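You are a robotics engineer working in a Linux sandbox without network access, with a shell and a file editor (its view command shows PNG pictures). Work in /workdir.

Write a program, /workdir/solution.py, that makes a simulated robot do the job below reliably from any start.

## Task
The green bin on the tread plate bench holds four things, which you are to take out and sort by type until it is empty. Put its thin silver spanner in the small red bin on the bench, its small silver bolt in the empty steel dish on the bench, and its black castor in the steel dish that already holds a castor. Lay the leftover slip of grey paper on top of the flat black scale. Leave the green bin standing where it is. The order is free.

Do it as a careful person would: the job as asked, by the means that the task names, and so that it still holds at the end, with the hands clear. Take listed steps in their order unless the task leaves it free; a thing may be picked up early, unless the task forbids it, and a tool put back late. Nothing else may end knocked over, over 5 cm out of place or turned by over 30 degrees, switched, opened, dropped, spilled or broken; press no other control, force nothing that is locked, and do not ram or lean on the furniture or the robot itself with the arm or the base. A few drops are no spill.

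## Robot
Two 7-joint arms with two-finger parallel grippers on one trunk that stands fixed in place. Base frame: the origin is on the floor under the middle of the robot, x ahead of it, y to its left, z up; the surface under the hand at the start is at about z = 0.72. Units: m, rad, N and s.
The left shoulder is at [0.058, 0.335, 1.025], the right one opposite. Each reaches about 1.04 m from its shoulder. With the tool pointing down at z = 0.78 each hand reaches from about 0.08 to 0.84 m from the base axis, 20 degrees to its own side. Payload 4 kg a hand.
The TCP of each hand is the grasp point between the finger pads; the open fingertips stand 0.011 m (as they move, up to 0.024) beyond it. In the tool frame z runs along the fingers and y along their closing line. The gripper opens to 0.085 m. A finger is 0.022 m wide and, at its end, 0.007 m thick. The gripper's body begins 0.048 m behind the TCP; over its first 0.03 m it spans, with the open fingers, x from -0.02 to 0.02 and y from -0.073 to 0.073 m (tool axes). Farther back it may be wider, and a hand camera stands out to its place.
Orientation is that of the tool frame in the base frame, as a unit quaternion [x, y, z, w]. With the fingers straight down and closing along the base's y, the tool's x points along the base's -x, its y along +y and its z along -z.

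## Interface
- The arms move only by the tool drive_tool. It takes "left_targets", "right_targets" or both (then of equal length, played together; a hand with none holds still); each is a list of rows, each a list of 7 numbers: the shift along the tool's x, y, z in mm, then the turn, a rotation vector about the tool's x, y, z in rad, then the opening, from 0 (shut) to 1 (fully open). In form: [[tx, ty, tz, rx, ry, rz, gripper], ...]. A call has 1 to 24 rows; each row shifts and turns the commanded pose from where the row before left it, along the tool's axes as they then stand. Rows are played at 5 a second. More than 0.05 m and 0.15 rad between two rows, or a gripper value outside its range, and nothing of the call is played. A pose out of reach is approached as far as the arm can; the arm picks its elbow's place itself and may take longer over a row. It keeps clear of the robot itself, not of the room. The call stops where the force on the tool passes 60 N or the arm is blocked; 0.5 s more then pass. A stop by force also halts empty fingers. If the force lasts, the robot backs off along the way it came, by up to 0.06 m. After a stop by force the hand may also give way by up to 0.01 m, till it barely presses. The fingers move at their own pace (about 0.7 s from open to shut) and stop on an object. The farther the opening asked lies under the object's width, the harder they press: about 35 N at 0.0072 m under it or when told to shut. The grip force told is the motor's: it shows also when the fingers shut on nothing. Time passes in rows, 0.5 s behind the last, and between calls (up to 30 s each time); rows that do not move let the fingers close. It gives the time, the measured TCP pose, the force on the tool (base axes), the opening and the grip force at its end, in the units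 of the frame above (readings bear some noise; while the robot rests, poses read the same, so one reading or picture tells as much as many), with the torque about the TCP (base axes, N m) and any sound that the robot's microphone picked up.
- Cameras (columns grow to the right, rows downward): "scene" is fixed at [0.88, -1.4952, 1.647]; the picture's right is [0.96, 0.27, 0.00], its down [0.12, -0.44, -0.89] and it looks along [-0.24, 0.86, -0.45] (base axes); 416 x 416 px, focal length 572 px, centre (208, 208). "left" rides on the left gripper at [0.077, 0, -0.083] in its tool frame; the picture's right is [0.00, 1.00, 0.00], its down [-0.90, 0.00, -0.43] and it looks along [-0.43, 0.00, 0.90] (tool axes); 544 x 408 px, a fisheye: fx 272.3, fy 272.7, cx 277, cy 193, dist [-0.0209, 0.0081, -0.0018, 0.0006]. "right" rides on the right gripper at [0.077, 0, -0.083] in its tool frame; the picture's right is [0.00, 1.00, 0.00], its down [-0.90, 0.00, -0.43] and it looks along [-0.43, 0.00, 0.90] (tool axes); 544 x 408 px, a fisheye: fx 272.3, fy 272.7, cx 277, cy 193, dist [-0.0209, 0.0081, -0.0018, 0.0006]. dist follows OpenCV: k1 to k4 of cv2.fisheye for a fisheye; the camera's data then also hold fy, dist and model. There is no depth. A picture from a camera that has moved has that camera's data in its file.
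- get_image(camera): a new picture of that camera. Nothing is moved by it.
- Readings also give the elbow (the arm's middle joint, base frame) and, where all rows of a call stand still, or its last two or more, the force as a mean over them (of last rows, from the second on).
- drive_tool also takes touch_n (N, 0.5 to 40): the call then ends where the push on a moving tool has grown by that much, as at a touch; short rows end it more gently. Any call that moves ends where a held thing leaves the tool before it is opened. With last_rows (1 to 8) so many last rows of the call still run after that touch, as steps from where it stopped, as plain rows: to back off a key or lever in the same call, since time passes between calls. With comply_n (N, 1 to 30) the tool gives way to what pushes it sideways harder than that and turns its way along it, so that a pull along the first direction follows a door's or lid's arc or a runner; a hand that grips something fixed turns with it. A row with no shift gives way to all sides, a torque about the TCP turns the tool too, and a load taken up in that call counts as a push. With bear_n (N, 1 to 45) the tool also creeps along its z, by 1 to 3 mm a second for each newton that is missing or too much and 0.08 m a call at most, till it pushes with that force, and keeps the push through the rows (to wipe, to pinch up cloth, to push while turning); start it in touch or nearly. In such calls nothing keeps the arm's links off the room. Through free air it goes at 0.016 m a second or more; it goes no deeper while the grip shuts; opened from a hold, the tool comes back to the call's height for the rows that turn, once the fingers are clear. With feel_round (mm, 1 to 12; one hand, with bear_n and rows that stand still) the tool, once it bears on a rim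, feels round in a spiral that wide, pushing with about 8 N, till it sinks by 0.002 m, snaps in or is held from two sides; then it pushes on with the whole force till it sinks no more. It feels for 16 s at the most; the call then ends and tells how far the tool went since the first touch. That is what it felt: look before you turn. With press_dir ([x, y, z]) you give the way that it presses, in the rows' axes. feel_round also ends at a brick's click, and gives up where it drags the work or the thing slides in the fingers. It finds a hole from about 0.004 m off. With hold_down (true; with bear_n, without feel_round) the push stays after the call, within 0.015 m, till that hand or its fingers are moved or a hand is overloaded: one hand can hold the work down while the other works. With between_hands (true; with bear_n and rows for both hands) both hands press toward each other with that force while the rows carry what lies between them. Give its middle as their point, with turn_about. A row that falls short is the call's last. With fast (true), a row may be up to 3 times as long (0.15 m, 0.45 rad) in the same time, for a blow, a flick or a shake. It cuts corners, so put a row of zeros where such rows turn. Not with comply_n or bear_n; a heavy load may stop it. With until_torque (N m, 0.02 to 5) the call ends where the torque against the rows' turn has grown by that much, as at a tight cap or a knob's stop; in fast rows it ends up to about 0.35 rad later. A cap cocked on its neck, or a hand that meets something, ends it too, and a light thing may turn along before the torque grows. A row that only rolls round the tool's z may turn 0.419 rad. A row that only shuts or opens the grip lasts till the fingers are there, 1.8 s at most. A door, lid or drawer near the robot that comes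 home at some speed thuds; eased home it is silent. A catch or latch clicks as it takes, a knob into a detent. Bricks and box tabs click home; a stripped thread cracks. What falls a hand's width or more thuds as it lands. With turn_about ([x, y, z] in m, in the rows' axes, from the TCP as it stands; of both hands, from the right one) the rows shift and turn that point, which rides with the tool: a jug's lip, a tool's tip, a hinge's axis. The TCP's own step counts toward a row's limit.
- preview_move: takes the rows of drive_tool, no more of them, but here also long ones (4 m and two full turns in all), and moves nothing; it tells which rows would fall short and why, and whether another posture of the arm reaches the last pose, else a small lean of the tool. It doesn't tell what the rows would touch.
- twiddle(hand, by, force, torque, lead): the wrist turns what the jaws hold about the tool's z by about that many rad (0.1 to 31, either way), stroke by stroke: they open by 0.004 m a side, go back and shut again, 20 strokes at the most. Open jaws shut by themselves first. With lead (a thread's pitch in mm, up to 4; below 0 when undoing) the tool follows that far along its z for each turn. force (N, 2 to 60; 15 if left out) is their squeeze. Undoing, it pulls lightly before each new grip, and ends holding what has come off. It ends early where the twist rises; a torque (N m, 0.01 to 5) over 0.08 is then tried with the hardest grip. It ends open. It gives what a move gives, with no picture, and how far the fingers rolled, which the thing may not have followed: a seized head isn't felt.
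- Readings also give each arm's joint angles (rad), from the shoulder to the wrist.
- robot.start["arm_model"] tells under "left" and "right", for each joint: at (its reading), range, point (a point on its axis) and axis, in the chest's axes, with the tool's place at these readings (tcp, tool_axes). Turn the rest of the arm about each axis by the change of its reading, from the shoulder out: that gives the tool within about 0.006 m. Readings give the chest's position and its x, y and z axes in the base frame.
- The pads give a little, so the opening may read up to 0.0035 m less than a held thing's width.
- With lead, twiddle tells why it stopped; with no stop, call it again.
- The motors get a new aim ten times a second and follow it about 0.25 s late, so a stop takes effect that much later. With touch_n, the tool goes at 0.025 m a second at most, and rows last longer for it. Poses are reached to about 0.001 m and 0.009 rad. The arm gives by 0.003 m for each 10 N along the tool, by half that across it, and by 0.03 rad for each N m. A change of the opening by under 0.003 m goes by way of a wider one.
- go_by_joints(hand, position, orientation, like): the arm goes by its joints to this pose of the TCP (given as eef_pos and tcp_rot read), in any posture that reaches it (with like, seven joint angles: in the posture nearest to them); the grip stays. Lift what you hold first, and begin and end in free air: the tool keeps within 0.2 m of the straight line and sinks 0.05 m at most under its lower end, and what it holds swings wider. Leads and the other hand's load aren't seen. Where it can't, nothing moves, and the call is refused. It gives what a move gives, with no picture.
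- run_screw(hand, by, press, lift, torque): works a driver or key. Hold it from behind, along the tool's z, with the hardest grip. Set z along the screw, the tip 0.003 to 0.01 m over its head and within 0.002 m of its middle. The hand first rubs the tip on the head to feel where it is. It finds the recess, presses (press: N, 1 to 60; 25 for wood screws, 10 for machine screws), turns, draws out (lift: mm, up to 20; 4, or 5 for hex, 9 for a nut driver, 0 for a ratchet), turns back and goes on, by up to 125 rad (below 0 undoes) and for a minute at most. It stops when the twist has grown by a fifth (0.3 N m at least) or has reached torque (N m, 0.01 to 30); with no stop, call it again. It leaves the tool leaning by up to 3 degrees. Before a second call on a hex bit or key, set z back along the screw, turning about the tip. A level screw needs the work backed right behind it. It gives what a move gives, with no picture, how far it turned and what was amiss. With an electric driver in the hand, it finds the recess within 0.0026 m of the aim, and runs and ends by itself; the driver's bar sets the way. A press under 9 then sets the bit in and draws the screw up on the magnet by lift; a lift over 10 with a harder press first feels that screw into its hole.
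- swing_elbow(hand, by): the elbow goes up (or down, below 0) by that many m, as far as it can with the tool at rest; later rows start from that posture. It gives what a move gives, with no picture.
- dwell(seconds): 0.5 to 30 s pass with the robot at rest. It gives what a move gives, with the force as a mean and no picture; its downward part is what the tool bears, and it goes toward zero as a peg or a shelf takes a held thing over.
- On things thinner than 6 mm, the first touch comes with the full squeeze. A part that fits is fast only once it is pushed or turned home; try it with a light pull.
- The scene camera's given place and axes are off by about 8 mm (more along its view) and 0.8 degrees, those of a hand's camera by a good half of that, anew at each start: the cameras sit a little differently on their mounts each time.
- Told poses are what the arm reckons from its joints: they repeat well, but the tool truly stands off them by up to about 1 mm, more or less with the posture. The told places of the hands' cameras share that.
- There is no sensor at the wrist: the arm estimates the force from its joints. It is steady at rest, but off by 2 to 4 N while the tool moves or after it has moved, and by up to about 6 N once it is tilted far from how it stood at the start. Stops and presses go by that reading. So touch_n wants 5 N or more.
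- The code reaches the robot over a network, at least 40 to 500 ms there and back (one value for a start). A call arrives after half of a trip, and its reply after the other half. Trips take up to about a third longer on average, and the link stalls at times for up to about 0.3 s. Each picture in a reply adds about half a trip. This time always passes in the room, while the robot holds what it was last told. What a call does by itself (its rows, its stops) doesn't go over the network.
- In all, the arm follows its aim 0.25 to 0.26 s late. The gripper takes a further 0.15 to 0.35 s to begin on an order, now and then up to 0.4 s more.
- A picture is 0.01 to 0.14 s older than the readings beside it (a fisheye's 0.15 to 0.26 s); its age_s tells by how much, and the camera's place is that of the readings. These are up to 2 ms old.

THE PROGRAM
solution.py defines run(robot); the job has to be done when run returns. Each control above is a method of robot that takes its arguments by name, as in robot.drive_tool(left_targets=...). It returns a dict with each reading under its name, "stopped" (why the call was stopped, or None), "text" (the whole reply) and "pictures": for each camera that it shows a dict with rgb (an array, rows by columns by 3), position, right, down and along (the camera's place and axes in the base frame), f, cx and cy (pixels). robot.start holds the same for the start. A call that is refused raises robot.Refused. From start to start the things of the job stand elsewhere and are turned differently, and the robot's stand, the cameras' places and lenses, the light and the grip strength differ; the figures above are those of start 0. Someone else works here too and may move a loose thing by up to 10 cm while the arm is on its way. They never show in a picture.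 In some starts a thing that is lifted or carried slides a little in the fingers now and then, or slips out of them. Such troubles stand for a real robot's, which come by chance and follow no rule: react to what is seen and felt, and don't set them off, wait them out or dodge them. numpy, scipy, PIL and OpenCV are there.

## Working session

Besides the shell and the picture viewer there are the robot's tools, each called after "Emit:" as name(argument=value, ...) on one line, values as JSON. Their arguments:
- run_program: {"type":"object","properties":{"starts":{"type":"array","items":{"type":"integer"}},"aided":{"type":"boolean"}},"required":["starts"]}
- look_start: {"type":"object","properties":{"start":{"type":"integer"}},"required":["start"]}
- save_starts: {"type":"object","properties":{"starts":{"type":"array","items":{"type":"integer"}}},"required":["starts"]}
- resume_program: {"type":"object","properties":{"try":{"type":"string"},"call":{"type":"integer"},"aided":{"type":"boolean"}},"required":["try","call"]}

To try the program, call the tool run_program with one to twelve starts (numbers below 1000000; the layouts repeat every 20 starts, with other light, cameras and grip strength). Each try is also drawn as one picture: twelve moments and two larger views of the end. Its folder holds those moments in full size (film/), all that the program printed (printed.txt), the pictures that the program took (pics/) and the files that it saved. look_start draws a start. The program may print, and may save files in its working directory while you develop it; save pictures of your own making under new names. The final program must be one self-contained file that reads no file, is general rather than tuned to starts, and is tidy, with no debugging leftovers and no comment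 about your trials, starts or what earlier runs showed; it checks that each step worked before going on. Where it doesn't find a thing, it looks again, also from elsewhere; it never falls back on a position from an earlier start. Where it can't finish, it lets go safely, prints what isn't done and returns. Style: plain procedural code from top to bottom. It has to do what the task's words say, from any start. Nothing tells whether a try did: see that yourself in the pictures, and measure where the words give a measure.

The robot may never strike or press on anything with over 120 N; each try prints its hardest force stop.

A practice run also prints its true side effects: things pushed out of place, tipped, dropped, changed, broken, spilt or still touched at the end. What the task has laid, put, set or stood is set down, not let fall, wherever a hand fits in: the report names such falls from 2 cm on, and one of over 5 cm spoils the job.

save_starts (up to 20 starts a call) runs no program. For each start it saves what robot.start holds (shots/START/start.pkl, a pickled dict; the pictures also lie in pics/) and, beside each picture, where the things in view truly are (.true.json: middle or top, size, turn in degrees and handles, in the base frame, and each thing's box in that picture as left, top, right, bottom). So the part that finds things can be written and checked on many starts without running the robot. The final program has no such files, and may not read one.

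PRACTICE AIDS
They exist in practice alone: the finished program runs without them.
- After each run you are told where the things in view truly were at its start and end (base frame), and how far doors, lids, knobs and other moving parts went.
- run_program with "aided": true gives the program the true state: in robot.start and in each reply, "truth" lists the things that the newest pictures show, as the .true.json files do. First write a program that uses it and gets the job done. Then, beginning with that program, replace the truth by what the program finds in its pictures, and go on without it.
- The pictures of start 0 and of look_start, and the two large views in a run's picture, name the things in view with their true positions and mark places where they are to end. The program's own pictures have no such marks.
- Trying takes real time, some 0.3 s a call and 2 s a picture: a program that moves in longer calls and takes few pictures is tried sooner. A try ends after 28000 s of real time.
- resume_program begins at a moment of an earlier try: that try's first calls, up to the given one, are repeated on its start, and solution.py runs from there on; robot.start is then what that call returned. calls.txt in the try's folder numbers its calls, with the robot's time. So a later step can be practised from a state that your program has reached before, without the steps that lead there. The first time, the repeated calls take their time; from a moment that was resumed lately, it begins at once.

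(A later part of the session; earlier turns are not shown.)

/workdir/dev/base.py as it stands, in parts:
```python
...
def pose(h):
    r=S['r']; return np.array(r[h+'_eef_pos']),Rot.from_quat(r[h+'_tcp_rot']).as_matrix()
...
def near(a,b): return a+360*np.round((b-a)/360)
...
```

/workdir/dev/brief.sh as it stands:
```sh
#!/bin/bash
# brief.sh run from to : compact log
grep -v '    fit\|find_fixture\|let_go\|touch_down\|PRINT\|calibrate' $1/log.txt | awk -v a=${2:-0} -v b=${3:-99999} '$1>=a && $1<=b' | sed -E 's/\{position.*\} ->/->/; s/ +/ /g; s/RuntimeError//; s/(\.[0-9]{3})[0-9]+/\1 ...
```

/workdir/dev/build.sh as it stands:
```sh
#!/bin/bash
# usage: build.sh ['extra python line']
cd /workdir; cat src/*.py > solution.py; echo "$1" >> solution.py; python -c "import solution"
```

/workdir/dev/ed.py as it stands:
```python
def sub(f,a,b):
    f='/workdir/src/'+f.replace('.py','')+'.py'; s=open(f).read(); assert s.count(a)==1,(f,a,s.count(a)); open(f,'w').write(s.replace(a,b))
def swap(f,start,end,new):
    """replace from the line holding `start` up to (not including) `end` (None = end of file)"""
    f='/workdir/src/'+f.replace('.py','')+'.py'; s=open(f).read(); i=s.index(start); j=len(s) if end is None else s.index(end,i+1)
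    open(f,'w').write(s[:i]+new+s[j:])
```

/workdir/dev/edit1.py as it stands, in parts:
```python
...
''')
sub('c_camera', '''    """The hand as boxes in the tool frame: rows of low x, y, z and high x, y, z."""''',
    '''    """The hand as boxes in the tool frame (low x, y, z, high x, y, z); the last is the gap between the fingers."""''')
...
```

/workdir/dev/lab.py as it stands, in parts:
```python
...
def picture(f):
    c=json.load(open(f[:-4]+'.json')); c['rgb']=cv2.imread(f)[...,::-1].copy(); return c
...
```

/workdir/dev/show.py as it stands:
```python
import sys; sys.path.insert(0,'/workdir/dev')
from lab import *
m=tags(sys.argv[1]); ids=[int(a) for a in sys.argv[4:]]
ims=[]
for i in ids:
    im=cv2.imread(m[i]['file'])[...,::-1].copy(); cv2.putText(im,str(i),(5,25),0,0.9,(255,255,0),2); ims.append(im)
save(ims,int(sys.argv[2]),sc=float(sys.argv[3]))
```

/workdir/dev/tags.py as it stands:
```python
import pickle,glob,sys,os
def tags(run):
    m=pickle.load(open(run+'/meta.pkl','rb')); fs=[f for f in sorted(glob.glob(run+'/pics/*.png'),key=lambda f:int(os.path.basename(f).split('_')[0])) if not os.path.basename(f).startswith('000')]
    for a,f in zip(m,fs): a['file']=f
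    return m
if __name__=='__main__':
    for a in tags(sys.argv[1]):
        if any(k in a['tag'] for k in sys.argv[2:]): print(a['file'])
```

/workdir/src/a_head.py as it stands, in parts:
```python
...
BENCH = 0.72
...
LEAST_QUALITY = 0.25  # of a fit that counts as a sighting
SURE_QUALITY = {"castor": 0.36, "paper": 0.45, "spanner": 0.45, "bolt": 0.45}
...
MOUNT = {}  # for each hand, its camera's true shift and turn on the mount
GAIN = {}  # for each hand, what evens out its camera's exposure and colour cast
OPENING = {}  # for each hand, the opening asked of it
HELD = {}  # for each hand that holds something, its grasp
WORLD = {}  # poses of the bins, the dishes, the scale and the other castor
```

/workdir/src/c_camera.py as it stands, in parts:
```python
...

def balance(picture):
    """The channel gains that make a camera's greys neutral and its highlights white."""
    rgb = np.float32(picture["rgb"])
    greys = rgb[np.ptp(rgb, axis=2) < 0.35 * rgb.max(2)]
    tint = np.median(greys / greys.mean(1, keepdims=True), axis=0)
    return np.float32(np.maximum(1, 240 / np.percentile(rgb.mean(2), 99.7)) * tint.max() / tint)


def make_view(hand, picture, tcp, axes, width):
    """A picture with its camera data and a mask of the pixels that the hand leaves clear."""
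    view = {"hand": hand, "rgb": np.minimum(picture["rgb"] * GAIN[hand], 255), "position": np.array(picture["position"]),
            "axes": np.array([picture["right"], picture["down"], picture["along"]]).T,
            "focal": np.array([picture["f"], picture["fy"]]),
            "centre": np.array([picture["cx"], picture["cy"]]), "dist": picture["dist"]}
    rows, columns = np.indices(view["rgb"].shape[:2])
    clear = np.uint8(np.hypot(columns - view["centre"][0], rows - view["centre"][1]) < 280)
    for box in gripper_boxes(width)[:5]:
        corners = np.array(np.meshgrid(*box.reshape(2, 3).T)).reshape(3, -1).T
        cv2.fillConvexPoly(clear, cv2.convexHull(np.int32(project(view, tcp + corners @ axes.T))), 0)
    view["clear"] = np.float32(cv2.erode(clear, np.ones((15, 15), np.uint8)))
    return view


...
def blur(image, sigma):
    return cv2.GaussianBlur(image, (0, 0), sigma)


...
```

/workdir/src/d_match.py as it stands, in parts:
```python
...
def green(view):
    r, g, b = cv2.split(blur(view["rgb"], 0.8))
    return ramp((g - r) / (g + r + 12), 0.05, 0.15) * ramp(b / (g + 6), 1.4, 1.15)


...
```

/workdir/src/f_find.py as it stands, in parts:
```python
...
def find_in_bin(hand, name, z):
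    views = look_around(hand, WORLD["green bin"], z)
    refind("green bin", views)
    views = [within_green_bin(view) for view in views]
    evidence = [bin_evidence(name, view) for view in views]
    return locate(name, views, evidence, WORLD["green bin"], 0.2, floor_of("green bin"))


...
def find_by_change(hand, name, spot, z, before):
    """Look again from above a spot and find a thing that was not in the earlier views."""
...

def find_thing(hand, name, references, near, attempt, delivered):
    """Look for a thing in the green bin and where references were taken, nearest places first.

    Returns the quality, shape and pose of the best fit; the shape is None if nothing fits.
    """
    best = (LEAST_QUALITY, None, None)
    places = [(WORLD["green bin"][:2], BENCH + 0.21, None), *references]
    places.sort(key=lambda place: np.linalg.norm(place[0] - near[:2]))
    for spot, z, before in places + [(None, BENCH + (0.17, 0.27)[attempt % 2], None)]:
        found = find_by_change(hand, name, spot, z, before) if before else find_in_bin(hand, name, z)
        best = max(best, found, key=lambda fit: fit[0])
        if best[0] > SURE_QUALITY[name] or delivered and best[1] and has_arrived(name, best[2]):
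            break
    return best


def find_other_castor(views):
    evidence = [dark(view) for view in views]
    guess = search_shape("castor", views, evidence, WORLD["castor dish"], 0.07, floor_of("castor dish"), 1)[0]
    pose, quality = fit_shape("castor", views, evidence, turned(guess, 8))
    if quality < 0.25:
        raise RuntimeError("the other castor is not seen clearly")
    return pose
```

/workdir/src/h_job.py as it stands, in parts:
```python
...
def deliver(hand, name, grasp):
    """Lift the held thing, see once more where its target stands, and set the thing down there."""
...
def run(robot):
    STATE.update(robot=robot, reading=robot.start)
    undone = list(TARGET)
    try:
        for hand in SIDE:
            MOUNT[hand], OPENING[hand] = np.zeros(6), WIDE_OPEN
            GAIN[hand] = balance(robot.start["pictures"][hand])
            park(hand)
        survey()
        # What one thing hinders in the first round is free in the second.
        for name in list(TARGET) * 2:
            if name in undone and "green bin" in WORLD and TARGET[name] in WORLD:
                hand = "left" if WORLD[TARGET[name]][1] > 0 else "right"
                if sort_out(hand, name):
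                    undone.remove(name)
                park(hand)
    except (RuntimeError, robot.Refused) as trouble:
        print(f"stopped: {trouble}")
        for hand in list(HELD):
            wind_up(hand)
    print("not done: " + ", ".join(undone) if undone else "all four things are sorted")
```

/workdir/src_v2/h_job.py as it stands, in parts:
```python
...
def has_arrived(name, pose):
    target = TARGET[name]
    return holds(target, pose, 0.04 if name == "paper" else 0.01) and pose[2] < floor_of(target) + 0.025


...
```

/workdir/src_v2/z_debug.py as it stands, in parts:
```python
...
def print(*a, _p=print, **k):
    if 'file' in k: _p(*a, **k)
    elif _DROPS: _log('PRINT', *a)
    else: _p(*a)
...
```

```bash
cd /workdir && python - <<'EOF'
import sys; sys.path.insert(0, 'dev')
from ed import sub, swap
sub('a_head', '''GAIN = {}  # for each hand, what evens out its camera's exposure and colour cast''', '''BALANCE = {}  # for each hand, the gain that its camera needs and its colour cast''')
swap('c_camera', 'def balance(picture):', '''            "axes": np.array([picture["right"]''', '''def balance(picture):
    """The gain that makes a picture's highlights white, and the colour of its greys."""
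    rgb = np.float32(picture["rgb"])
    greys = rgb[np.ptp(rgb, axis=2) < 0.35 * rgb.max(2)]
    return max(1, 230 / np.percentile(rgb.mean(2), 99.7)), np.median(greys / greys.mean(1, keepdims=True), axis=0)


def make_view(hand, picture, tcp, axes, width):
    """A picture with its camera data and a mask of the pixels that the hand leaves clear."""
    gain, cast = BALANCE[hand]
    rgb = np.minimum(np.float32(picture["rgb"]) * gain, 255)
    view = {"hand": hand, "rgb": rgb, "colours": cv2.split(blur(rgb / cast, 0.8)),
            "position": np.array(picture["position"]),
''')
sub('h_job', 'GAIN[hand]', 'BALANCE[hand]')
s=open('src/d_match.py').read()
s=s.replace('cv2.split(blur(view["rgb"], 0.8))','view["colours"]'); open('src/d_match.py','w').write(s)
s=open('dev/lab.py').read().replace('GAIN','BALANCE'); open('dev/lab.py','w').write(s)
sub('f_find', 'if quality < 0.25:', 'if quality < 0.2:')
swap('f_find', 'def find_thing(', 'def find_other_castor', '''def find_thing(hand, name, references, near, attempt, delivered):
    """Look for a thing in the green bin and where references were taken, nearest places first.

    Returns the quality, shape and pose of the best fit; the shape is None if nothing fits. Less is
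    asked of a fit on the target when the thing has just been set down there.
    """
    best = (LEAST_QUALITY, None, None)
    places = [(WORLD["green bin"][:2], BENCH + 0.21, None), *references]
    places.sort(key=lambda place: np.linalg.norm(place[0] - near[:2]))
    for spot, z, before in places + [(None, BENCH + (0.17, 0.27)[attempt % 2], None)]:
        found = find_by_change(hand, name, spot, z, before) if before else find_in_bin(hand, name, z)
        if found[0] > SURE_QUALITY[name] or delivered and found[0] > LEAST_QUALITY / 2 and has_arrived(name, found[2]):
            return found
        if not any(np.linalg.norm(found[2][:2] - decoy) < 0.02 for decoy in DECOYS):
            best = max(best, found, key=lambda fit: fit[0])
    return best


''')
sub('a_head', '''WORLD = {}''', '''DECOYS = []  # places of faint sightings that have come to nothing
WORLD = {}''')
EOF
sed -n '/^def sort_out/,/^def run/p' src/h_job.py
```

```text
def sort_out(hand, name):
    """Take one thing from the green bin to where it belongs; returns whether it got there."""
    if name == "castor":
        make_room(hand)
    references = take_references(hand, TARGET[name])
    near, delivered, unseen, failed = WORLD["green bin"], False, 0, []
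    for attempt in range(ATTEMPTS):
        try:
            quality, shape, pose = find_thing(hand, name, references, near, attempt, delivered)
            if shape is None:
                unseen += 1
                if delivered or unseen == 3:
                    return delivered
                raise RuntimeError("it is not seen")
            if has_arrived(name, pose):
                return True
            delivered = delivered and quality < SURE_QUALITY[name]
            grasp = plan_grasp(hand, shape, pose, failed)
            if holds(TARGET[name], pose, 0.01) and name != "paper" and (grasp is None or len(failed) > 1):
                return True
            if grasp is None:
                if quality < SURE_QUALITY[name] and pose[2] > level_at(pose) + 0.005:
                    raise RuntimeError("it is not seen clearly")
                nudge(hand, shape, pose)
            else:
                stayed = any(np.linalg.norm(old["pose"][:2] - pose[:2]) < 0.005 for old in failed)
                failed.append(grasp)
                take(hand, grasp, check=not stayed)
                delivered, failed = False, []
                deliver(hand, name, grasp)
                delivered = True
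            near = tool_pose(hand)[0]
        except RuntimeError as trouble:
            print(f"{name}: {trouble}")
            near = HELD[hand]["position"] if hand in HELD else tool_pose(hand)[0]
            wind_up(hand)
    return delivered


def run(robot):
```

```bash
cd /workdir && python - <<'EOF'
import sys; sys.path.insert(0, 'dev')
from ed import sub, swap
sub('f_find', '''        if not any(np.linalg.norm(found[2][:2] - decoy) < 0.02 for decoy in DECOYS):''', '''        if sum(np.linalg.norm(found[2][:2] - old) < 0.02 for old in FAINT) < 2:''')
sub('f_find', '''asked of a fit on the target when the thing has just been set down there.''', '''asked of a fit on the target when the thing has just been set down there, and a faint one that
    has twice come to nothing is passed over.''')
sub('a_head', '''DECOYS = []  # places of faint sightings that have come to nothing''', '''FAINT = []  # places of faint sightings that have come to nothing so far''')
sub('h_job', '''            delivered = delivered and quality < SURE_QUALITY[name]
''', '''            if quality < SURE_QUALITY[name]:
                FAINT.append(pose[:2])
            else:
                delivered = False
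''')
sub('h_job', '''                delivered, failed = False, []
                deliver(''', '''                delivered, failed, FAINT[:] = False, [], []
                deliver(''')
sub('h_job', '''near, delivered, unseen, failed = WORLD["green bin"], False, 0, []''', '''near, delivered, unseen, failed, FAINT[:] = WORLD["green bin"], False, 0, [], []''')
EOF
export OMP_NUM_THREADS=1; (python dev/regress.py runs/013_start30 > /tmp/a.txt 2>&1 &); python dev/regress.py runs/013_start35; sleep 1; cat /tmp/a.txt; dev/build.sh "_DROPS.update(spanner=5, bolt=2, castor=3, paper=1); ATTEMPTS = 16"
```

```text
t35 gre 1.27 sca 1.39 cas 1.35 red 1.20 emp 1.55 other 0.40 |cas b0.55/0 c0.29/18 |pap b0.82/0 c0.52/1 |spa b0.72/2 c0.75/0 |bol b0.62/0 c0.52/2 b0.01/301 c0.49/1
t30 gre 1.15 sca 1.43 cas 1.38 red 1.15 emp 1.55 other 0.40 |cas b0.52/1 c0.43/2 |pap b0.78/0 c0.49/1 |spa b0.74/2 c0.71/0 |bol b0.68/1 c0.58/1
```

Emit:
run_program(starts=[40,47,52,59], aided=true)

```text
start 40: the program ran to its end; ended at 1400 s after 558 calls; force stops 0; side effects: floor bin was pushed out of place; bare castor was dropped, not set down; bolt was dropped, not set down; picture: runs/018_start40/film.png
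truly, at the start (base frame, m): bare castor middle [0.476, 0.101, 0.726], turned -89.0 degrees; steel parts dish middle [0.75, 0.37, 0.741], turned -90.0 degrees; spanner middle [0.55, 0.075, 0.728], turned -90.0 degrees; small red spares bin middle [0.519, -0.36, 0.77], turned 93.0 degrees; castor bolt middle [0.485, 0.024, 0.728], turned -90.0 degrees; steel parts dish middle [0.514, -0.119, 0.741], turned 92.0 degrees; paper scrap middle [0.505, 0.19, 0.724], its own corners [[0.513, 0.26, 0.724], [0.439, 0.166, 0.724], [0.498, 0.12, 0.724], [0.572, 0.214, 0.724]], 100% lying open; kitchen scale middle [0.487, 0.492, 0.729], turned -84.0 degrees; bare castor wheel middle [0.476, 0.087, 0.765], turned to -0.5 degrees (shut 0.0, open 360.0); bare castor fork middle [0.476, 0.096, 0.746], turned to -1.3 degrees (shut 0.0, open 360.0); large green spares bin middle [0.505, 0.12, 0.79], turned 0.0 degrees; kitchen scale tare button middle [0.407, 0.429, 0.739], slid to -0.0 (shut 0.0, open 0.002)
truly, at the end (base frame, m): bare castor middle [0.731, 0.342, 0.759], turned 176.0 degrees; steel parts dish middle [0.75, 0.37, 0.741], turned -90.0 degrees; spanner middle [0.5, -0.496, 0.728], turned 148.0 degrees; small red spares bin middle [0.5, -0.498, 0.77], turned 59.0 degrees; castor bolt middle [0.546, -0.157, 0.738], turned 5.0 degrees; steel parts dish middle [0.515, -0.116, 0.741], turned 95.0 degrees; paper scrap middle [0.455, 0.45, 0.744], its own corners [[0.407, 0.402, 0.739], [0.513, 0.424, 0.738], [0.497, 0.497, 0.739], [0.395, 0.472, 0.738]], 95% lying open; kitchen scale middle [0.487, 0.492, 0.729], turned -84.0 degrees; bagged castor middle [0.7, -0.372, 0.745], turned 90.0 degrees; large green spares bin middle [0.505, 0.119, 0.79], turned 0.0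 degrees; bare castor wheel middle [0.72, 0.381, 0.75], turned to 189.9 degrees (shut 0.0, open 360.0); near brake castor middle [0.667, -0.617, 0.745], turned 30.0 degrees; bare castor fork middle [0.728, 0.361, 0.755], turned to -11.8 degrees (shut 0.0, open 360.0); full polythene bag middle [0.713, -0.368, 0.74]; castor fork middle [0.72, -0.367, 0.74], turned to -1.5 degrees (shut 0.0, open 360.0); near brake castor fork middle [0.681, -0.631, 0.741], turned to -12.6 degrees (shut 0.0, open 360.0)
truly, parts that move: bare castor wheel turns from 0 (shut) to 360 (open) degrees: -0.5 at the start, -42.6 to 199.8 on the way, 189.9 at the end; bare castor fork turns from 0 (shut) to 360 (open) degrees: -1.3 at the start, -42.3 to 8.8 on the way, -11.8 at the end; kitchen scale tare button slides from 0 (shut) to 2 (open) mm: -0 at the start, -0 to -0 on the way, -0 at the end; far brake castor wheel turns from 0 (shut) to 360 (open) degrees: 0.1 at the start, -0 to 0.4 on the way, 0.4 at the end; far brake castor fork turns from 0 (shut) to 360 (open) degrees: -12.6 at the start, -12.6 to -10.5 on the way, -11 at the end; far brake castor pedal turns from 0 (shut) to 24 (open) degrees: -0 at the start, -0 to -0 on the way, -0 at the end; castor fork turns from 0 (shut) to 360 (open) degrees: -1.5 at the start, -2.6 to -1.2 on the way, -1.5 at the end; near brake castor fork turns from 0 (shut) to 360 (open) degrees: -12.6 at the start, -12.6 to -12.6 on the way, -12.6 at the end

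start 47: the program ran to its end; ended at 1434 s after 551 calls; force stops 0; side effects: bolt was dropped, not set down; picture: runs/018_start47/film.png
truly, at the start (base frame, m): bare castor middle [0.526, 0.001, 0.726], turned -89.0 degrees; steel parts dish middle [0.8, 0.27, 0.741], turned -90.0 degrees; spanner middle [0.6, -0.025, 0.728], turned -90.0 degrees; small red spares bin middle [0.506, -0.455, 0.77], turned -11.0 degrees; steel parts dish middle [0.57, -0.22, 0.741], turned -90.0 degrees; paper scrap middle [0.555, 0.09, 0.724], its own corners [[0.563, 0.16, 0.724], [0.489, 0.066, 0.724], [0.548, 0.02, 0.724], [0.622, 0.114, 0.724]], 100% lying open; kitchen scale middle [0.53, 0.359, 0.729], turned 162.0 degrees; bare castor wheel middle [0.526, -0.013, 0.765], turned to -0.5 degrees (shut 0.0, open 360.0); bare castor fork middle [0.526, -0.004, 0.746], turned to -1.3 degrees (shut 0.0, open 360.0); large green spares bin middle [0.555, 0.02, 0.79], turned 0.0 degrees
truly, at the end (base frame, m): bare castor middle [0.765, 0.298, 0.759], turned -141.0 degrees; steel parts dish middle [0.8, 0.27, 0.741], turned -90.0 degrees; spanner middle [0.506, -0.45, 0.728], turned -101.0 degrees; small red spares bin middle [0.505, -0.453, 0.77], turned -10.0 degrees; castor bolt middle [0.572, -0.274, 0.744], turned 107.0 degrees; steel parts dish middle [0.57, -0.22, 0.741], turned -90.0 degrees; paper scrap middle [0.515, 0.32, 0.747], its own corners [[0.494, 0.377, 0.738], [0.464, 0.287, 0.738], [0.535, 0.264, 0.739], [0.565, 0.352, 0.738]], 84% lying open; kitchen scale middle [0.53, 0.359, 0.729], turned 162.0 degrees; kitchen scale tare button middle [0.505, 0.458, 0.739], slid to -0.0 (shut 0.0, open 0.002); bagged castor middle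 [0.75, -0.472, 0.745], turned 90.0 degrees
truly, parts that move: bare castor wheel turns from 0 (shut) to 360 (open) degrees: -0.5 at the start, -308.1 to -0.5 on the way, -171.4 at the end; bare castor fork turns from 0 (shut) to 360 (open) degrees: -1.3 at the start, -10.2 to 36.8 on the way, 4.1 at the end; kitchen scale tare button slides from 0 (shut) to 2 (open) mm: -0 at the start, -0 to -0 on the way, -0 at the end; far brake castor wheel turns from 0 (shut) to 360 (open) degrees: 0.1 at the start, -34.4 to 0.1 on the way, -33.9 at the end; far brake castor fork turns from 0 (shut) to 360 (open) degrees: -12.6 at the start, -13.1 to -8.9 on the way, -8.9 at the end; far brake castor pedal turns from 0 (shut) to 24 (open) degrees: -0 at the start, -0 to -0 on the way, -0 at the end; castor wheel turns from 0 (shut) to 360 (open) degrees: -0.1 at the start, -0.4 to -0 on the way, -0.1 at the end; castor wheel turns from 0 (shut) to 360 (open) degrees: -0.4 at the start, -0.4 to -0.4 on the way, -0.4 at the end

start 52: the program ran to its end; ended at 1757 s after 775 calls; force stops 0; side effects: none; picture: runs/018_start52/film.png
truly, at the start (base frame, m): bare castor middle [0.526, 0.001, 0.726], turned -89.0 degrees; steel parts dish middle [0.8, 0.27, 0.741], turned -90.0 degrees; spanner middle [0.6, -0.025, 0.728], turned -90.0 degrees; small red spares bin middle [0.566, -0.413, 0.77], turned -103.0 degrees; steel parts dish middle [0.496, -0.233, 0.741], turned -175.0 degrees; paper scrap middle [0.555, 0.09, 0.724], its own corners [[0.563, 0.16, 0.724], [0.489, 0.066, 0.724], [0.548, 0.02, 0.724], [0.622, 0.114, 0.724]], 100% lying open; kitchen scale middle [0.549, 0.332, 0.729], turned 28.0 degrees; kitchen scale tare button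 middle [0.638, 0.282, 0.739], slid to -0.0 (shut 0.0, open 0.002); bare castor wheel middle [0.526, -0.013, 0.765], turned to -0.5 degrees (shut 0.0, open 360.0); large green spares bin middle [0.555, 0.02, 0.79], turned 0.0 degrees; bare castor fork middle [0.526, -0.004, 0.746], turned to -1.3 degrees (shut 0.0, open 360.0); far brake castor wheel middle [0.797, 0.256, 0.775], turned to 0.1 degrees (shut 0.0, open 360.0); far brake castor fork middle [0.799, 0.265, 0.756], turned to -12.6 degrees (shut 0.0, open 360.0); far brake castor pedal middle [0.793, 0.237, 0.746], turned to -0.0 degrees (shut 0.0, open 24.0); far brake castor middle [0.8, 0.27, 0.736], turned -90.0 degrees
truly, at the end (base frame, m): bare castor middle [0.802, 0.322, 0.758], turned -118.0 degrees; steel parts dish middle [0.8, 0.27, 0.741], turned -91.0 degrees; spanner middle [0.561, -0.415, 0.728], turned 163.0 degrees; small red spares bin middle [0.565, -0.415, 0.77], turned -102.0 degrees; castor bolt middle [0.473, -0.257, 0.738], turned 71.0 degrees; steel parts dish middle [0.481, -0.222, 0.741], turned -170.0 degrees; paper scrap middle [0.453, 0.207, 0.725], its own corners [[0.397, 0.244, 0.715], [0.499, 0.246, 0.739], [0.506, 0.173, 0.726], [0.398, 0.169, 0.715]], 93% lying open; kitchen scale middle [0.549, 0.332, 0.729], turned 28.0 degrees; kitchen scale tare button middle [0.638, 0.282, 0.739], slid to -0.0 (shut 0.0, open 0.002); bagged castor middle [0.75, -0.472, 0.745], turned 90.0 degrees
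truly, parts that move: kitchen scale tare button slides from 0 (shut) to 2 (open) mm: -0 at the start, -0 to -0 on the way, -0 at the end; bare castor wheel turns from 0 (shut) to 360 (open) degrees: -0.5 at the start, -147.1 to -0.5 on the way, -147.1 at the end; bare castor fork turns from 0 (shut) to 360 (open) degrees: -1.3 at the start, -1.3 to 11 on the way, 11 at the end; far brake castor wheel turns from 0 (shut) to 360 (open) degrees: 0.1 at the start, -158.5 to 0.1 on the way, -158.5 at the end; far brake castor fork turns from 0 (shut) to 360 (open) degrees: -12.6 at the start, -13.3 to -6.8 on the way, -6.8 at the end; far brake castor pedal turns from 0 (shut) to 24 (open) degrees: -0 at the start, -0 to 0.1 on the way, 0.1 at the end; castor wheel turns from 0 (shut) to 360 (open) degrees: -0.1 at the start, -0.4 to -0 on the way, -0.1 at the end; castor wheel turns from 0 (shut) to 360 (open) degrees: -0.4 at the start, -0.4 to -0.4 on the way, -0.4 at the end

start 59: the program ran to its end; ended at 2232 s after 889 calls; force stops 0; side effects: floor bin was pushed out of place; bare castor was dropped, not set down; picture: runs/018_start59/film.png
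truly, at the start (base frame, m): bare castor middle [0.426, 0.101, 0.726], turned -89.0 degrees; steel parts dish middle [0.7, 0.37, 0.741], turned -90.0 degrees; spanner middle [0.5, 0.075, 0.728], turned -90.0 degrees; small red spares bin middle [0.452, -0.373, 0.77], turned -101.0 degrees; castor bolt middle [0.435, 0.024, 0.728], turned -90.0 degrees; steel parts dish middle [0.484, -0.159, 0.741], turned -33.0 degrees; paper scrap middle [0.455, 0.19, 0.724], its own corners [[0.463, 0.26, 0.724], [0.389, 0.166, 0.724], [0.448, 0.12, 0.724], [0.522, 0.214, 0.724]], 100% lying open; kitchen scale middle [0.485, 0.446, 0.729], turned 102.0 degrees; bare castor wheel middle [0.426, 0.087, 0.765], turned to -0.5 degrees (shut 0.0, open 360.0); bare castor fork middle [0.426, 0.096, 0.746], turned to -1.3 degrees (shut 0.0, open 360.0); large green spares bin middle [0.455, 0.12, 0.79], turned 0.0 degrees; frontmost empty polythene bag of the heap middle [0.708, -0.057, 0.777]; full polythene bag middle [0.671, -0.139, 0.74]; full polythene bag middle [0.664, -0.011, 0.74]; castor fork middle [0.663, -0.015, 0.74], turned to -1.2 degrees (shut 0.0, open 360.0); bagged castor middle [0.66, 0.005, 0.745], turned -5.0 degrees
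truly, at the end (base frame, m): bare castor middle [0.67, 0.371, 0.736], turned -90.0 degrees; steel parts dish middle [0.7, 0.37, 0.741], turned -90.0 degrees; spanner middle [0.41, -0.081, 0.724], turned 29.0 degrees; small red spares bin middle [0.398, -0.488, 0.77], turned -131.0 degrees; castor bolt middle [0.455, -0.166, 0.738], turned 61.0 degrees; steel parts dish middle [0.493, -0.161, 0.741], turned -37.0 degrees; paper scrap middle [0.493, 0.452, 0.745], its own corners [[0.529, 0.506, 0.754], [0.44, 0.473, 0.738], [0.455, 0.4, 0.743], [0.557, 0.441, 0.743]], 86% lying open; kitchen scale middle [0.485, 0.446, 0.729], turned 102.0 degrees; kitchen scale tare button middle [0.558, 0.517, 0.739], slid to -0.0 (shut 0.0, open 0.002); bare castor wheel middle [0.67, 0.357, 0.775], turned to 106.3 degrees (shut 0.0, open 360.0); bagged castor middle [0.65, -0.372, 0.745], turned 90.0 degrees; bare castor fork middle [0.67, 0.366, 0.756], turned to 3.6 degrees (shut 0.0, open 360.0); full polythene bag middle [0.663, -0.368, 0.74]; near brake castor middle [0.617, -0.617, 0.745], turned 30.0 degrees; castor fork middle [0.669, -0.367, 0.74], turned to -1.5 degrees (shut 0.0, open 360.0); large green spares bin middle [0.455, 0.121, 0.79], turned 0.0 degrees
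truly, parts that move: bare castor wheel turns from 0 (shut) to 360 (open) degrees: -0.5 at the start, -5.3 to 114 on the way, 106.3 at the end; bare castor fork turns from 0 (shut) to 360 (open) degrees: -1.3 at the start, -1.9 to 16.6 on the way, 3.6 at the end; castor fork turns from 0 (shut) to 360 (open) degrees: -1.2 at the start, -2.9 to -1.2 on the way, -1.5 at the end; kitchen scale tare button slides from 0 (shut) to 2 (open) mm: -0 at the start, -0 to -0 on the way, -0 at the end; far brake castor wheel turns from 0 (shut) to 360 (open) degrees: 0.1 at the start, 0.1 to 0.2 on the way, 0.2 at the end; far brake castor fork turns from 0 (shut) to 360 (open) degrees: -12.6 at the start, -12.8 to -12.6 on the way, -12.8 at the end; near brake castor fork turns from 0 (shut) to 360 (open) degrees: -12.6 at the start, -12.6 to -12.6 on the way, -12.6 at the end; far brake castor pedal turns from 0 (shut) to 24 (open) degrees: -0 at the start, -0 to -0 on the way, -0 at the end
```

```bash
cd /workdir; dev/brief.sh runs/018_start40 | sed -n '/sort_out paper/,/sort_out spanner/p' | grep -v 'locate\|deliver RAISED' | cut -c1-150
```

```text
 816.4 sort_out paper -> True 
 876.4 find_thing spanner -> (0.622, spanner, [0.544 0.063 0.724 4.764]) TRUE [0.545, 0.061, 0.728] yaw -87.0 tilt 1
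 876.4 plan_grasp spanner {[0.523 0.074 0.749 ] o0.073 [-87. 0. -0.]}
 900.0 take -> None tcp [0.523 0.075 0.748] gap 0.013
 906.1 EVENT ['heard: thud'] tcp [ 0.487 -0.188 0.918] gap 0.028
 906.1 DROPPED spanner tcp [ 0.487 -0.188 0.918] gap 0.028
 920.1 find_thing spanner -> (0.502, spanner, [ 0.487 -0.152 0.753 3.974 -0.199 0. ]) TRUE [0.488, -0.151, 0.757] yaw -131.0 tilt 13
 920.1 plan_grasp spanner {[ 0.498 -0.139 0.775] o0.033 [-132. -8. 8.]}
 934.3 take -> None tcp [ 0.498 -0.139 0.764] gap 0.013
 941.4 EVENT ['heard: thud'] tcp [ 0.500 -0.100 0.918] gap 0.028
 941.4 DROPPED spanner tcp [ 0.500 -0.100 0.918] gap 0.028
1019.7 find_thing spanner -> (0.437, spanner, [ 0.485 -0.117 0.757 4.111 -0.094 0. ]) TRUE [0.487, -0.117, 0.766] yaw -126.0 tilt 1
1019.7 plan_grasp spanner {[ 0.493 -0.105 0.781] o0.033 [-124. -4. 3.]}
1035.0 take -> None tcp [ 0.493 -0.106 0.769] gap 0.013
1043.8 DROPPED spanner tcp [ 0.465 -0.362 0.922] gap 0.028
1057.5 find_thing spanner -> (0.637, spanner, [ 0.459 -0.344 0.781 2.529 -0.678 0. ]) TRUE [0.464, -0.347, 0.782] yaw 144.0 tilt 138
1057.5 plan_grasp spanner {[ 0.472 -0.353 0.801] o0.033 [145. 17. 24.]}
1072.8 take -> None tcp [ 0.473 -0.354 0.790] gap 0.013
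1082.2 EVENT ['heard: thud'] tcp [ 0.502 -0.101 0.933 ] gap 0.029
1082.2 DROPPED spanner tcp [ 0.502 -0.101 0.933 ] gap 0.029
1096.3 find_thing spanner -> (0.553, spanner, [ 0.548 -0.090 0.754 3.742 0.216 0. ]) TRUE [0.546, -0.091, 0.758] yaw -145.0 tilt 166
1096.3 plan_grasp spanner {[ 0.529 -0.103 0.774] o0.033 [-146. 7. -10.]}
1111.7 take -> None tcp [ 0.529 -0.103 0.763] gap 0.014
1120.0 DROPPED spanner tcp [ 0.474 -0.304 0.921] gap 0.029
1150.1 find_thing spanner -> (0.697, spanner, [ 0.498 -0.249 0.72 3.502]) TRUE [0.496, -0.249, 0.724] yaw -160.0 tilt 179
1150.1 plan_grasp spanner None
1175.6 nudge spanner -> None tcp [ 0.460 -0.233 0.917] gap 0.000
1184.3 find_thing spanner -> (0.696, spanner, [ 0.463 -0.234 0.72 3.481]) TRUE [0.46, -0.234, 0.724] yaw -162.0 tilt 179
1184.3 plan_grasp spanner {[ 0.436 -0.212 0.745 ] o0.084 [-161. 0. -0.]}
1208.8 take -> None tcp [ 0.437 -0.211 0.744] gap 0.014
1244.9 find_thing spanner -> (0.543, spanner, [ 0.449 -0.21 0.72 3.466]) TRUE [0.45, -0.208, 0.724] yaw -161.0 tilt 179
1244.9 plan_grasp spanner {[ 0.432 -0.215 0.745 ] o0.033 [-161. 0. -0.]}
1264.4 take -> None tcp [ 0.434 -0.216 0.744] gap 0.014
1283.4 deliver spanner -> None tcp [ 0.485 -0.487 0.920] gap 0.020
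1293.4 find_thing spanner -> (0.539, spanner, [ 0.501 -0.497 0.724 2.585]) TRUE [0.5, -0.496, 0.728] yaw 148.0 tilt 179
1293.4 sort_out spanner -> True 
```

```bash
cd /workdir && dev/brief.sh runs/018_start59 | sed -n '/sort_out paper/,/sort_out spanner/p' | grep -v 'locate\|deliver RAISED' | cut -c1-150
```

```text
 606.3 sort_out paper -> True 
 671.0 find_thing spanner -> (0.694, spanner, [0.505 0.077 0.724 4.626]) TRUE [0.505, 0.076, 0.728] yaw -94.0 tilt 1
 671.0 plan_grasp spanner {[0.473 0.048 0.749 ] o0.084 [-95. 0. -0.]}
 696.2 take -> None tcp [0.473 0.049 0.748] gap 0.015
 701.7 EVENT ['heard: thud'] tcp [ 0.457 -0.039 0.917] gap 0.030
 701.7 DROPPED spanner tcp [ 0.457 -0.039 0.917] gap 0.030
 717.1 find_thing spanner -> (0.568, spanner, [ 0.474 0.044 0.757 4.400 -0.337 0. ]) TRUE [0.477, 0.047, 0.761] yaw -107.0 tilt 23
 717.1 plan_grasp spanner {[0.457 0.054 0.782] o0.073 [-108. -18. 6.]}
 733.4 take RAISED ('the fingers did not close on it as they should') tcp [0.457 0.054 0.763] gap 0.000
 750.3 find_thing spanner -> (0.672, spanner, [0.466 0.055 0.724 4.250]) TRUE [0.465, 0.053, 0.728] yaw -116.0 tilt 1
 750.3 plan_grasp spanner {[0.464 0.051 0.749 ] o0.033 [-116. 0. -0.]}
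 770.7 take -> None tcp [0.465 0.053 0.748] gap 0.013
 777.4 EVENT ['heard: thud'] tcp [ 0.435 -0.157 0.918 ] gap 0.028
 777.4 DROPPED spanner tcp [ 0.435 -0.157 0.918 ] gap 0.028
 792.6 find_thing spanner -> (0.529, spanner, [ 0.443 -0.120 0.766 3.985 0.006 0. ]) TRUE [0.444, -0.12, 0.764] yaw -132.0 tilt 1
 792.6 plan_grasp spanner {[ 0.441 -0.123 0.791] o0.033 [-132. 0. -0.]}
 810.7 take -> None tcp [ 0.439 -0.121 0.785] gap 0.013
 817.6 EVENT ['heard: thud'] tcp [ 0.428 -0.187 0.918] gap 0.028
 817.6 DROPPED spanner tcp [ 0.428 -0.187 0.918] gap 0.028
 849.3 find_thing spanner -> (0.451, spanner, [ 0.411 -0.127 0.72 1.489]) TRUE [0.413, -0.134, 0.724] yaw -91.0 tilt 1
 849.3 plan_grasp spanner None
 877.1 nudge spanner -> None tcp [ 0.378 -0.083 0.916] gap 0.000
 887.8 find_thing spanner -> (0.685, spanner, [ 0.382 -0.122 0.72 4.728]) TRUE [0.382, -0.119, 0.724] yaw -89.0 tilt 1
 887.8 plan_grasp spanner {[ 0.382 -0.093 0.746] o0.033 [ 91. -20. -0.]}
 913.5 take -> None tcp [ 0.382 -0.092 0.746] gap 0.013
 924.7 DROPPED spanner tcp [ 0.459 -0.033 0.916] gap 0.028
 939.9 find_thing spanner -> (0.645, spanner, [0.464 0.024 0.759 1.301 0.458 0. ]) TRUE [0.465, 0.027, 0.765] yaw 75.0 tilt 27
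 939.9 plan_grasp spanner {[0.458 0.041 0.780] o0.053 [-105. -25. 7.]}
 955.4 take -> None tcp [0.459 0.041 0.766] gap 0.014
 962.5 EVENT ['heard: thud'] tcp [ 0.436 -0.158 0.928] gap 0.028
 962.5 DROPPED spanner tcp [ 0.436 -0.158 0.928] gap 0.028
 977.6 find_thing spanner -> (0.555, spanner, [ 0.409 -0.085 0.72 3.290]) TRUE [0.416, -0.085, 0.724] yaw 7.0 tilt 1
 977.6 plan_grasp spanner {[ 0.380 -0.110 0.746] o0.073 [-171. 3. -20.]}
1003.8 take -> None tcp [ 0.377 -0.111 0.746] gap 0.012
1044.3 find_thing spanner -> (0.635, spanner, [ 0.418 -0.090 0.72 0.451]) TRUE [0.417, -0.09, 0.724] yaw 25.0 tilt 1
1044.3 plan_grasp spanner {[ 0.388 -0.105 0.745] o0.033 [-154. 13. -27.]}
1065.4 take -> None tcp [ 0.389 -0.105 0.746] gap 0.012
1107.3 find_thing spanner -> (0.624, spanner, [ 0.418 -0.091 0.72 0.476]) TRUE [0.418, -0.09, 0.724] yaw 27.0 tilt 1
1107.3 plan_grasp spanner {[ 0.388 -0.106 0.745] o0.033 [-153. 14. -26.]}
1128.0 take -> None tcp [ 0.392 -0.104 0.746] gap 0.013
1166.6 find_thing spanner -> (0.611, spanner, [ 0.420 -0.091 0.72 0.484]) TRUE [0.417, -0.091, 0.724] yaw 27.0 tilt 1
1166.6 plan_grasp spanner {[ 0.390 -0.106 0.745] o0.033 [-152. 14. -26.]}
1187.2 take -> None tcp [ 0.392 -0.105 0.746] gap 0.013
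1225.2 find_thing spanner -> (0.614, spanner, [ 0.417 -0.092 0.72 0.499]) TRUE [0.414, -0.092, 0.724] yaw 28.0 tilt 1
1225.2 plan_grasp spanner {[ 0.388 -0.108 0.745] o0.033 [-151. 14. -26.]}
1246.1 take -> None tcp [ 0.389 -0.108 0.746] gap 0.013
1284.2 find_thing spanner -> (0.593, spanner, [ 0.420 -0.093 0.72 0.514]) TRUE [0.415, -0.094, 0.724] yaw 29.0 tilt 1
1284.2 plan_grasp spanner {[ 0.391 -0.11 0.745] o0.033 [-151. 15. -26.]}
1304.8 take -> None tcp [ 0.392 -0.108 0.746] gap 0.013
1342.9 find_thing spanner -> (0.596, spanner, [ 0.419 -0.095 0.72 0.528]) TRUE [0.415, -0.096, 0.724] yaw 30.0 tilt 1
1342.9 plan_grasp spanner {[ 0.390 -0.112 0.745] o0.033 [-150. 15. -26.]}
1364.0 take -> None tcp [ 0.391 -0.110 0.746] gap 0.013
1402.0 find_thing spanner -> (0.608, spanner, [ 0.418 -0.097 0.72 0.531]) TRUE [0.414, -0.098, 0.724] yaw 30.0 tilt 1
1402.0 plan_grasp spanner {[ 0.379 -0.097 0.745] o0.073 [-150. 15. -26.]}
1427.6 take -> None tcp [ 0.377 -0.099 0.746] gap 0.013
1465.8 find_thing spanner -> (0.662, spanner, [ 0.411 -0.081 0.72 0.506]) TRUE [0.41, -0.08, 0.724] yaw 29.0 tilt 1
1465.8 plan_grasp spanner {[ 0.381 -0.098 0.745] o0.033 [-151. 14. -26.]}
1486.0 take -> None tcp [ 0.383 -0.096 0.746] gap 0.013
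1512.6 sort_out spanner -> False 
```

```bash
cd /workdir && awk '$1>=1149 && $1<=1284' runs/018_start40/log.txt | grep -v 'fit spanner' | cut -c1-200; echo; awk '$1>=975 && $1<=1110' runs/018_start59/log.txt | grep -v 'fit spanner' | cut -c1-200
```

```text
1150.1 find_fixture empty dish <140,141,142> -> (([ 0.5137 -0.1209  0.72    0.      0.      0.    ], 1.35)) 
1150.1 locate spanner <140,141,142> -> (0.6972, spanner, [ 0.4985 -0.2492  0.72    3.5028  0.      0.    ]) 
1150.1 find_thing right spanner -> (0.6972, spanner, [ 0.4985 -0.2492  0.72    3.5028  0.      0.    ]) TRUE [0.496, -0.249, 0.724] yaw -160.0 tilt 179
1150.1 plan_grasp spanner None
1170.6 touch_down right 0.03 -> True tcp [ 0.4981 -0.2494  0.7503] gap 0.0000
1175.6 nudge right spanner -> None tcp [ 0.4609 -0.2332  0.9171] gap 0.0000
1184.3 find_fixture empty dish <143,144,145> -> (([ 0.5137 -0.1205  0.72    0.      0.      0.    ], 1.352), ([ 0.5138 -0.1206  0.72    0.      0.      0.    ], 1.352)) 
1184.3 locate spanner <143,144,145> -> (0.6962, spanner, [ 0.4631 -0.2341  0.72    3.4814  0.      0.    ]) 
1184.3 find_thing right spanner -> (0.6962, spanner, [ 0.4631 -0.2341  0.72    3.4814  0.      0.    ]) TRUE [0.46, -0.234, 0.724] yaw -162.0 tilt 179
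1184.3 plan_grasp spanner {position=[ 0.4365 -0.2128  0.745 ] opening=0.084 width=0.015 yaw/lean=[-161.    0.   -0.]}
1200.2 touch_down right 0.02954 -> True tcp [ 0.4372 -0.2124  0.7317] gap 0.0840
1204.9 touch_down right 0.006 -> True tcp [ 0.4368 -0.2122  0.7442] gap 0.0215
1208.8 take right {position=[ 0.4365 -0.2128  0.745 ] opening=0.084 width=0.015 yaw/lean=[-161.    0.   -0.]} -> None tcp [ 0.437  -0.2117  0.7444] gap 0.0144
1213.1     fit red bin <146> ([ 0.5313 -0.4254  0.72    1.2772  0.      0.    ], 0.7443)
1213.1     fit red bin <146> ([ 0.5285 -0.4345  0.72    5.0364  0.      0.    ], 0.2456)
1213.1     fit red bin <146> ([ 0.5318 -0.4254  0.72    1.2801  0.      0.    ], 0.7466)
1213.1 find_fixture red bin <146> -> (([ 0.5318 -0.4254  0.72    1.2801  0.      0.    ], 1.067), ([ 0.5313 -0.4254  0.72    1.2772  0.      0.    ], 1.063)) 
1218.7 deliver RAISED RuntimeError('it met something above its place') tcp [ 0.5149 -0.4201  0.8446] gap 0.0144
1218.7 PRINT spanner: it met something above its place
1234.0 let_go right 0.006 -> None tcp [ 0.4373 -0.2129  0.9201] gap 0.0204
1244.9 find_fixture empty dish <147,148,149> -> (([ 0.516  -0.1162  0.72    0.      0.      0.    ], 1.337)) 
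1244.9 locate spanner <147,148,149> -> (0.5433, spanner, [ 0.4499 -0.21    0.72    3.4666  0.      0.    ]) 
1244.9 find_thing right spanner -> (0.5433, spanner, [ 0.4499 -0.21    0.72    3.4666  0.      0.    ]) TRUE [0.45, -0.208, 0.724] yaw -161.0 tilt 179
1244.9 plan_grasp spanner {position=[ 0.4328 -0.2158  0.745 ] opening=0.033 width=0.015 yaw/lean=[-161.    0.   -0.]}
1260.1 touch_down right 0.01711 -> True tcp [ 0.4334 -0.2166  0.7435] gap 0.0329
1264.4 take right {position=[ 0.4328 -0.2158  0.745 ] opening=0.033 width=0.015 yaw/lean=[-161.    0.   -0.]} -> None tcp [ 0.434  -0.2162  0.7445] gap 0.0144
1269.0     fit red bin <150> ([ 0.508  -0.5281  0.72    5.7173  0.      0.    ], 0.3572)
1269.0     fit red bin <150> ([ 0.5007 -0.4974  0.72    7.3199  0.      0.    ], 0.7137)
1269.0     fit red bin <150> ([ 0.4943 -0.4939  0.72    4.1745  0.      0.    ], 0.5703)
1269.0 find_fixture red bin <150> -> (([ 0.5007 -0.4974  0.72    7.3199  0.      0.    ], 1.02)) 
1283.4 let_go right 0.006 -> None tcp [ 0.4859 -0.4879  0.9201] gap 0.0207
1283.4 deliver right spanner -> None tcp [ 0.4859 -0.4879  0.9201] gap 0.0207

 977.6 find_fixture empty dish <108,109,110> -> (([ 0.4839 -0.1596  0.72    0.      0.      0.    ], 1.424)) 
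 977.6 locate spanner <108,109,110> -> (0.5557, spanner, [ 0.4098 -0.0856  0.72    3.2904  0.      0.    ]) 
 977.6 find_thing right spanner -> (0.5557, spanner, [ 0.4098 -0.0856  0.72    3.2904  0.      0.    ]) TRUE [0.416, -0.085, 0.724] yaw 7.0 tilt 1
 977.6 plan_grasp spanner {position=[ 0.3801 -0.1103  0.7462] opening=0.073 width=0.015 yaw/lean=[-171.    3.  -20.]}
 993.6 touch_down right 0.02541 -> True tcp [ 0.3808 -0.1106  0.7384] gap 0.0732
 999.3 touch_down right 0.006 -> True tcp [ 0.3771 -0.1121  0.7466] gap 0.0215
1003.8 take right {position=[ 0.3801 -0.1103  0.7462] opening=0.073 width=0.015 yaw/lean=[-171.    3.  -20.]} -> None tcp [ 0.3779 -0.1118  0.7467] gap 0.0127
1008.7     fit red bin <111> ([ 0.492  -0.4214  0.72    2.6033  0.      0.    ], 0.4954)
1008.7     fit red bin <111> ([ 0.471  -0.4437  0.72    7.323   0.      0.    ], 0.6718)
1008.7     fit red bin <111> ([ 0.4496 -0.4312  0.72    4.1702  0.      0.    ], 0.7734)
1008.7 find_fixture red bin <111> -> (([ 0.4496 -0.4312  0.72    4.1702  0.      0.    ], 1.105), ([ 0.471  -0.4437  0.72    7.323   0.      0.    ], 0.9597)) 
1015.2 deliver RAISED RuntimeError('it met something above its place') tcp [ 0.4208 -0.4137  0.8465] gap 0.0127
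1015.2 PRINT spanner: it met something above its place
1033.6 let_go right 0.006 -> None tcp [ 0.3801 -0.1109  0.9195] gap 0.0192
1044.3 find_fixture empty dish <112,113,114> -> (([ 0.4943 -0.1605  0.72    0.      0.      0.    ], 1.422)) 
1044.3 locate spanner <112,113,114> -> (0.6356, spanner, [ 0.4188 -0.0906  0.72    0.4513  0.      0.    ]) 
1044.3 find_thing right spanner -> (0.6356, spanner, [ 0.4188 -0.0906  0.72    0.4513  0.      0.    ]) TRUE [0.417, -0.09, 0.724] yaw 25.0 tilt 1
1044.3 plan_grasp spanner {position=[ 0.3887 -0.1052  0.7457] opening=0.033 width=0.015 yaw/lean=[-154.   13.  -27.]}
1060.1 touch_down right 0.01711 -> True tcp [ 0.3888 -0.1061  0.7458] gap 0.0333
1065.4 take right {position=[ 0.3887 -0.1052  0.7457] opening=0.033 width=0.015 yaw/lean=[-154.   13.  -27.]} -> None tcp [ 0.3899 -0.1055  0.7467] gap 0.0127
1070.7     fit red bin <115> ([ 0.4161 -0.5171  0.72    5.5756  0.      0.    ], 0.5972)
1070.7     fit red bin <115> ([ 0.3999 -0.4888  0.72    4.0043  0.      0.    ], 0.8327)
1070.7     fit red bin <115> ([ 0.3994 -0.4889  0.72    4.0098  0.      0.    ], 0.8303)
1070.7 find_fixture red bin <115> -> (([ 0.3999 -0.4888  0.72    4.0043  0.      0.    ], 1.19), ([ 0.3994 -0.4889  0.72    4.0098  0.      0.    ], 1.186)) 
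1078.1 deliver RAISED RuntimeError('the hand did not get where it was sent') tcp [ 0.3752 -0.4669  0.882 ] gap 0.0127
1078.1 PRINT spanner: the hand did not get where it was sent
1095.9 let_go right 0.006 -> None tcp [ 0.3897 -0.105   0.9205] gap 0.0192
1107.3 locate spanner <116,117,118> -> (0.6241, spanner, [ 0.4186 -0.0911  0.72    0.4766  0.      0.    ]) 
1107.3 find_thing right spanner -> (0.6241, spanner, [ 0.4186 -0.0911  0.72    0.4766  0.      0.    ]) TRUE [0.418, -0.09, 0.724] yaw 27.0 tilt 1
1107.3 plan_grasp spanner {position=[ 0.3889 -0.1065  0.7457] opening=0.033 width=0.015 yaw/lean=[-153.   14.  -26.]}
```

```bash
cd /workdir && python - <<'EOF'
import sys; sys.path.insert(0,'/workdir/dev')
from lab import *
for run,ids in (('018_start40',range(134,152)),('018_start59',range(100,117))):
    m=tags('runs/'+run)
    for i in ids:
        print(run[-2:],i,m[i]['clock'],m[i]['tag'][:30],np.round(m[i]['pos'],3),[(t['centre'],t['yaw']) for t in m[i]['truth'] if 'red sp' in t['name']])
EOF
python dev/show.py runs/018_start40 3 0.8 143 145 146 147 149 150
```

```text
40 134 1089.0 look_around/find_by_change/fin [ 0.51 -0.04  0.98] [([0.519, -0.36, 0.77], 93.0)]
40 135 1092.7 look_around/find_by_change/fin [ 0.51 -0.04  0.98] [([0.519, -0.36, 0.77], 93.0)]
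40 136 1096.3 look_around/find_by_change/fin [ 0.51 -0.04  0.98] [([0.519, -0.36, 0.77], 93.0)]
40 137 1126.7 look_around/find_by_change/fin [ 0.521 -0.359  0.941] [([0.519, -0.36, 0.77], 93.0)]
40 138 1130.3 look_around/find_by_change/fin [ 0.521 -0.359  0.94 ] [([0.519, -0.36, 0.77], 93.0)]
40 139 1134.0 look_around/find_by_change/fin [ 0.521 -0.359  0.94 ] [([0.519, -0.36, 0.77], 93.0)]
40 140 1142.9 look_around/find_by_change/fin [ 0.515 -0.2    0.98 ] [([0.519, -0.36, 0.77], 93.0)]
40 141 1146.5 look_around/find_by_change/fin [ 0.516 -0.2    0.98 ] [([0.519, -0.36, 0.77], 93.0)]
40 142 1150.1 look_around/find_by_change/fin [ 0.515 -0.2    0.98 ] [([0.519, -0.36, 0.77], 93.0)]
40 143 1177.1 look_around/find_by_change/fin [ 0.515 -0.2    0.979] [([0.519, -0.36, 0.77], 93.0)]
40 144 1180.7 look_around/find_by_change/fin [ 0.515 -0.2    0.981] [([0.519, -0.36, 0.77], 93.0)]
40 145 1184.3 look_around/find_by_change/fin [ 0.515 -0.2    0.98 ] [([0.519, -0.36, 0.77], 93.0)]
40 146 1213.1 deliver/deliver/sort_out [ 0.521 -0.36   0.92 ] [([0.53, -0.426, 0.77], 73.0)]
40 147 1237.4 look_around/find_by_change/fin [ 0.516 -0.2    0.979] [([0.499, -0.498, 0.77], 59.0)]
40 148 1241.2 look_around/find_by_change/fin [ 0.515 -0.2    0.981] [([0.499, -0.498, 0.77], 59.0)]
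40 149 1244.9 look_around/find_by_change/fin [ 0.515 -0.2    0.979] [([0.499, -0.498, 0.77], 59.0)]
40 150 1269.0 deliver/deliver/sort_out [ 0.532 -0.425  0.92 ] [([0.499, -0.498, 0.77], 59.0)]
40 151 1286.1 look_around/find_by_change/fin [ 0.52  -0.359  0.939] [([0.5, -0.498, 0.77], 59.0)]
59 100 849.3 look_around/find_by_change/fin [ 0.454 -0.046  0.98 ] [([0.452, -0.373, 0.77], -101.0)]
59 101 879.9 look_around/find_by_change/fin [ 0.454 -0.044  0.98 ] [([0.452, -0.373, 0.77], -101.0)]
59 102 883.9 look_around/find_by_change/fin [ 0.454 -0.046  0.98 ] [([0.452, -0.373, 0.77], -101.0)]
59 103 887.8 look_around/find_by_change/fin [ 0.454 -0.047  0.98 ] [([0.452, -0.373, 0.77], -101.0)]
59 104 932.0 look_around/find_by_change/fin [ 0.455 -0.046  0.981] [([0.452, -0.373, 0.77], -101.0)]
59 105 936.0 look_around/find_by_change/fin [ 0.454 -0.046  0.979] [([0.452, -0.373, 0.77], -101.0)]
59 106 939.9 look_around/find_by_change/fin [ 0.454 -0.046  0.98 ] [([0.452, -0.373, 0.77], -101.0)]
59 107 953.1 check_in_place/take/sort_out [0.459 0.041 0.766] [([0.452, -0.373, 0.77], -101.0)]
59 108 969.6 look_around/find_by_change/fin [ 0.454 -0.208  0.98 ] [([0.452, -0.373, 0.77], -101.0)]
59 109 973.6 look_around/find_by_change/fin [ 0.453 -0.21   0.98 ] [([0.452, -0.373, 0.77], -101.0)]
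59 110 977.6 look_around/find_by_change/fin [ 0.453 -0.209  0.98 ] [([0.452, -0.373, 0.77], -101.0)]
59 111 1008.7 deliver/deliver/sort_out [ 0.451 -0.374  0.921] [([0.449, -0.432, 0.77], -121.0)]
59 112 1036.3 look_around/find_by_change/fin [ 0.455 -0.046  0.98 ] [([0.398, -0.488, 0.77], -131.0)]
59 113 1040.4 look_around/find_by_change/fin [ 0.455 -0.046  0.98 ] [([0.398, -0.488, 0.77], -131.0)]
59 114 1044.3 look_around/find_by_change/fin [ 0.455 -0.046  0.98 ] [([0.398, -0.488, 0.77], -131.0)]
59 115 1070.7 deliver/deliver/sort_out [ 0.451 -0.431  0.918] [([0.398, -0.488, 0.77], -131.0)]
59 116 1099.3 look_around/find_by_change/fin [ 0.455 -0.046  0.98 ] [([0.398, -0.488, 0.77], -131.0)]
```

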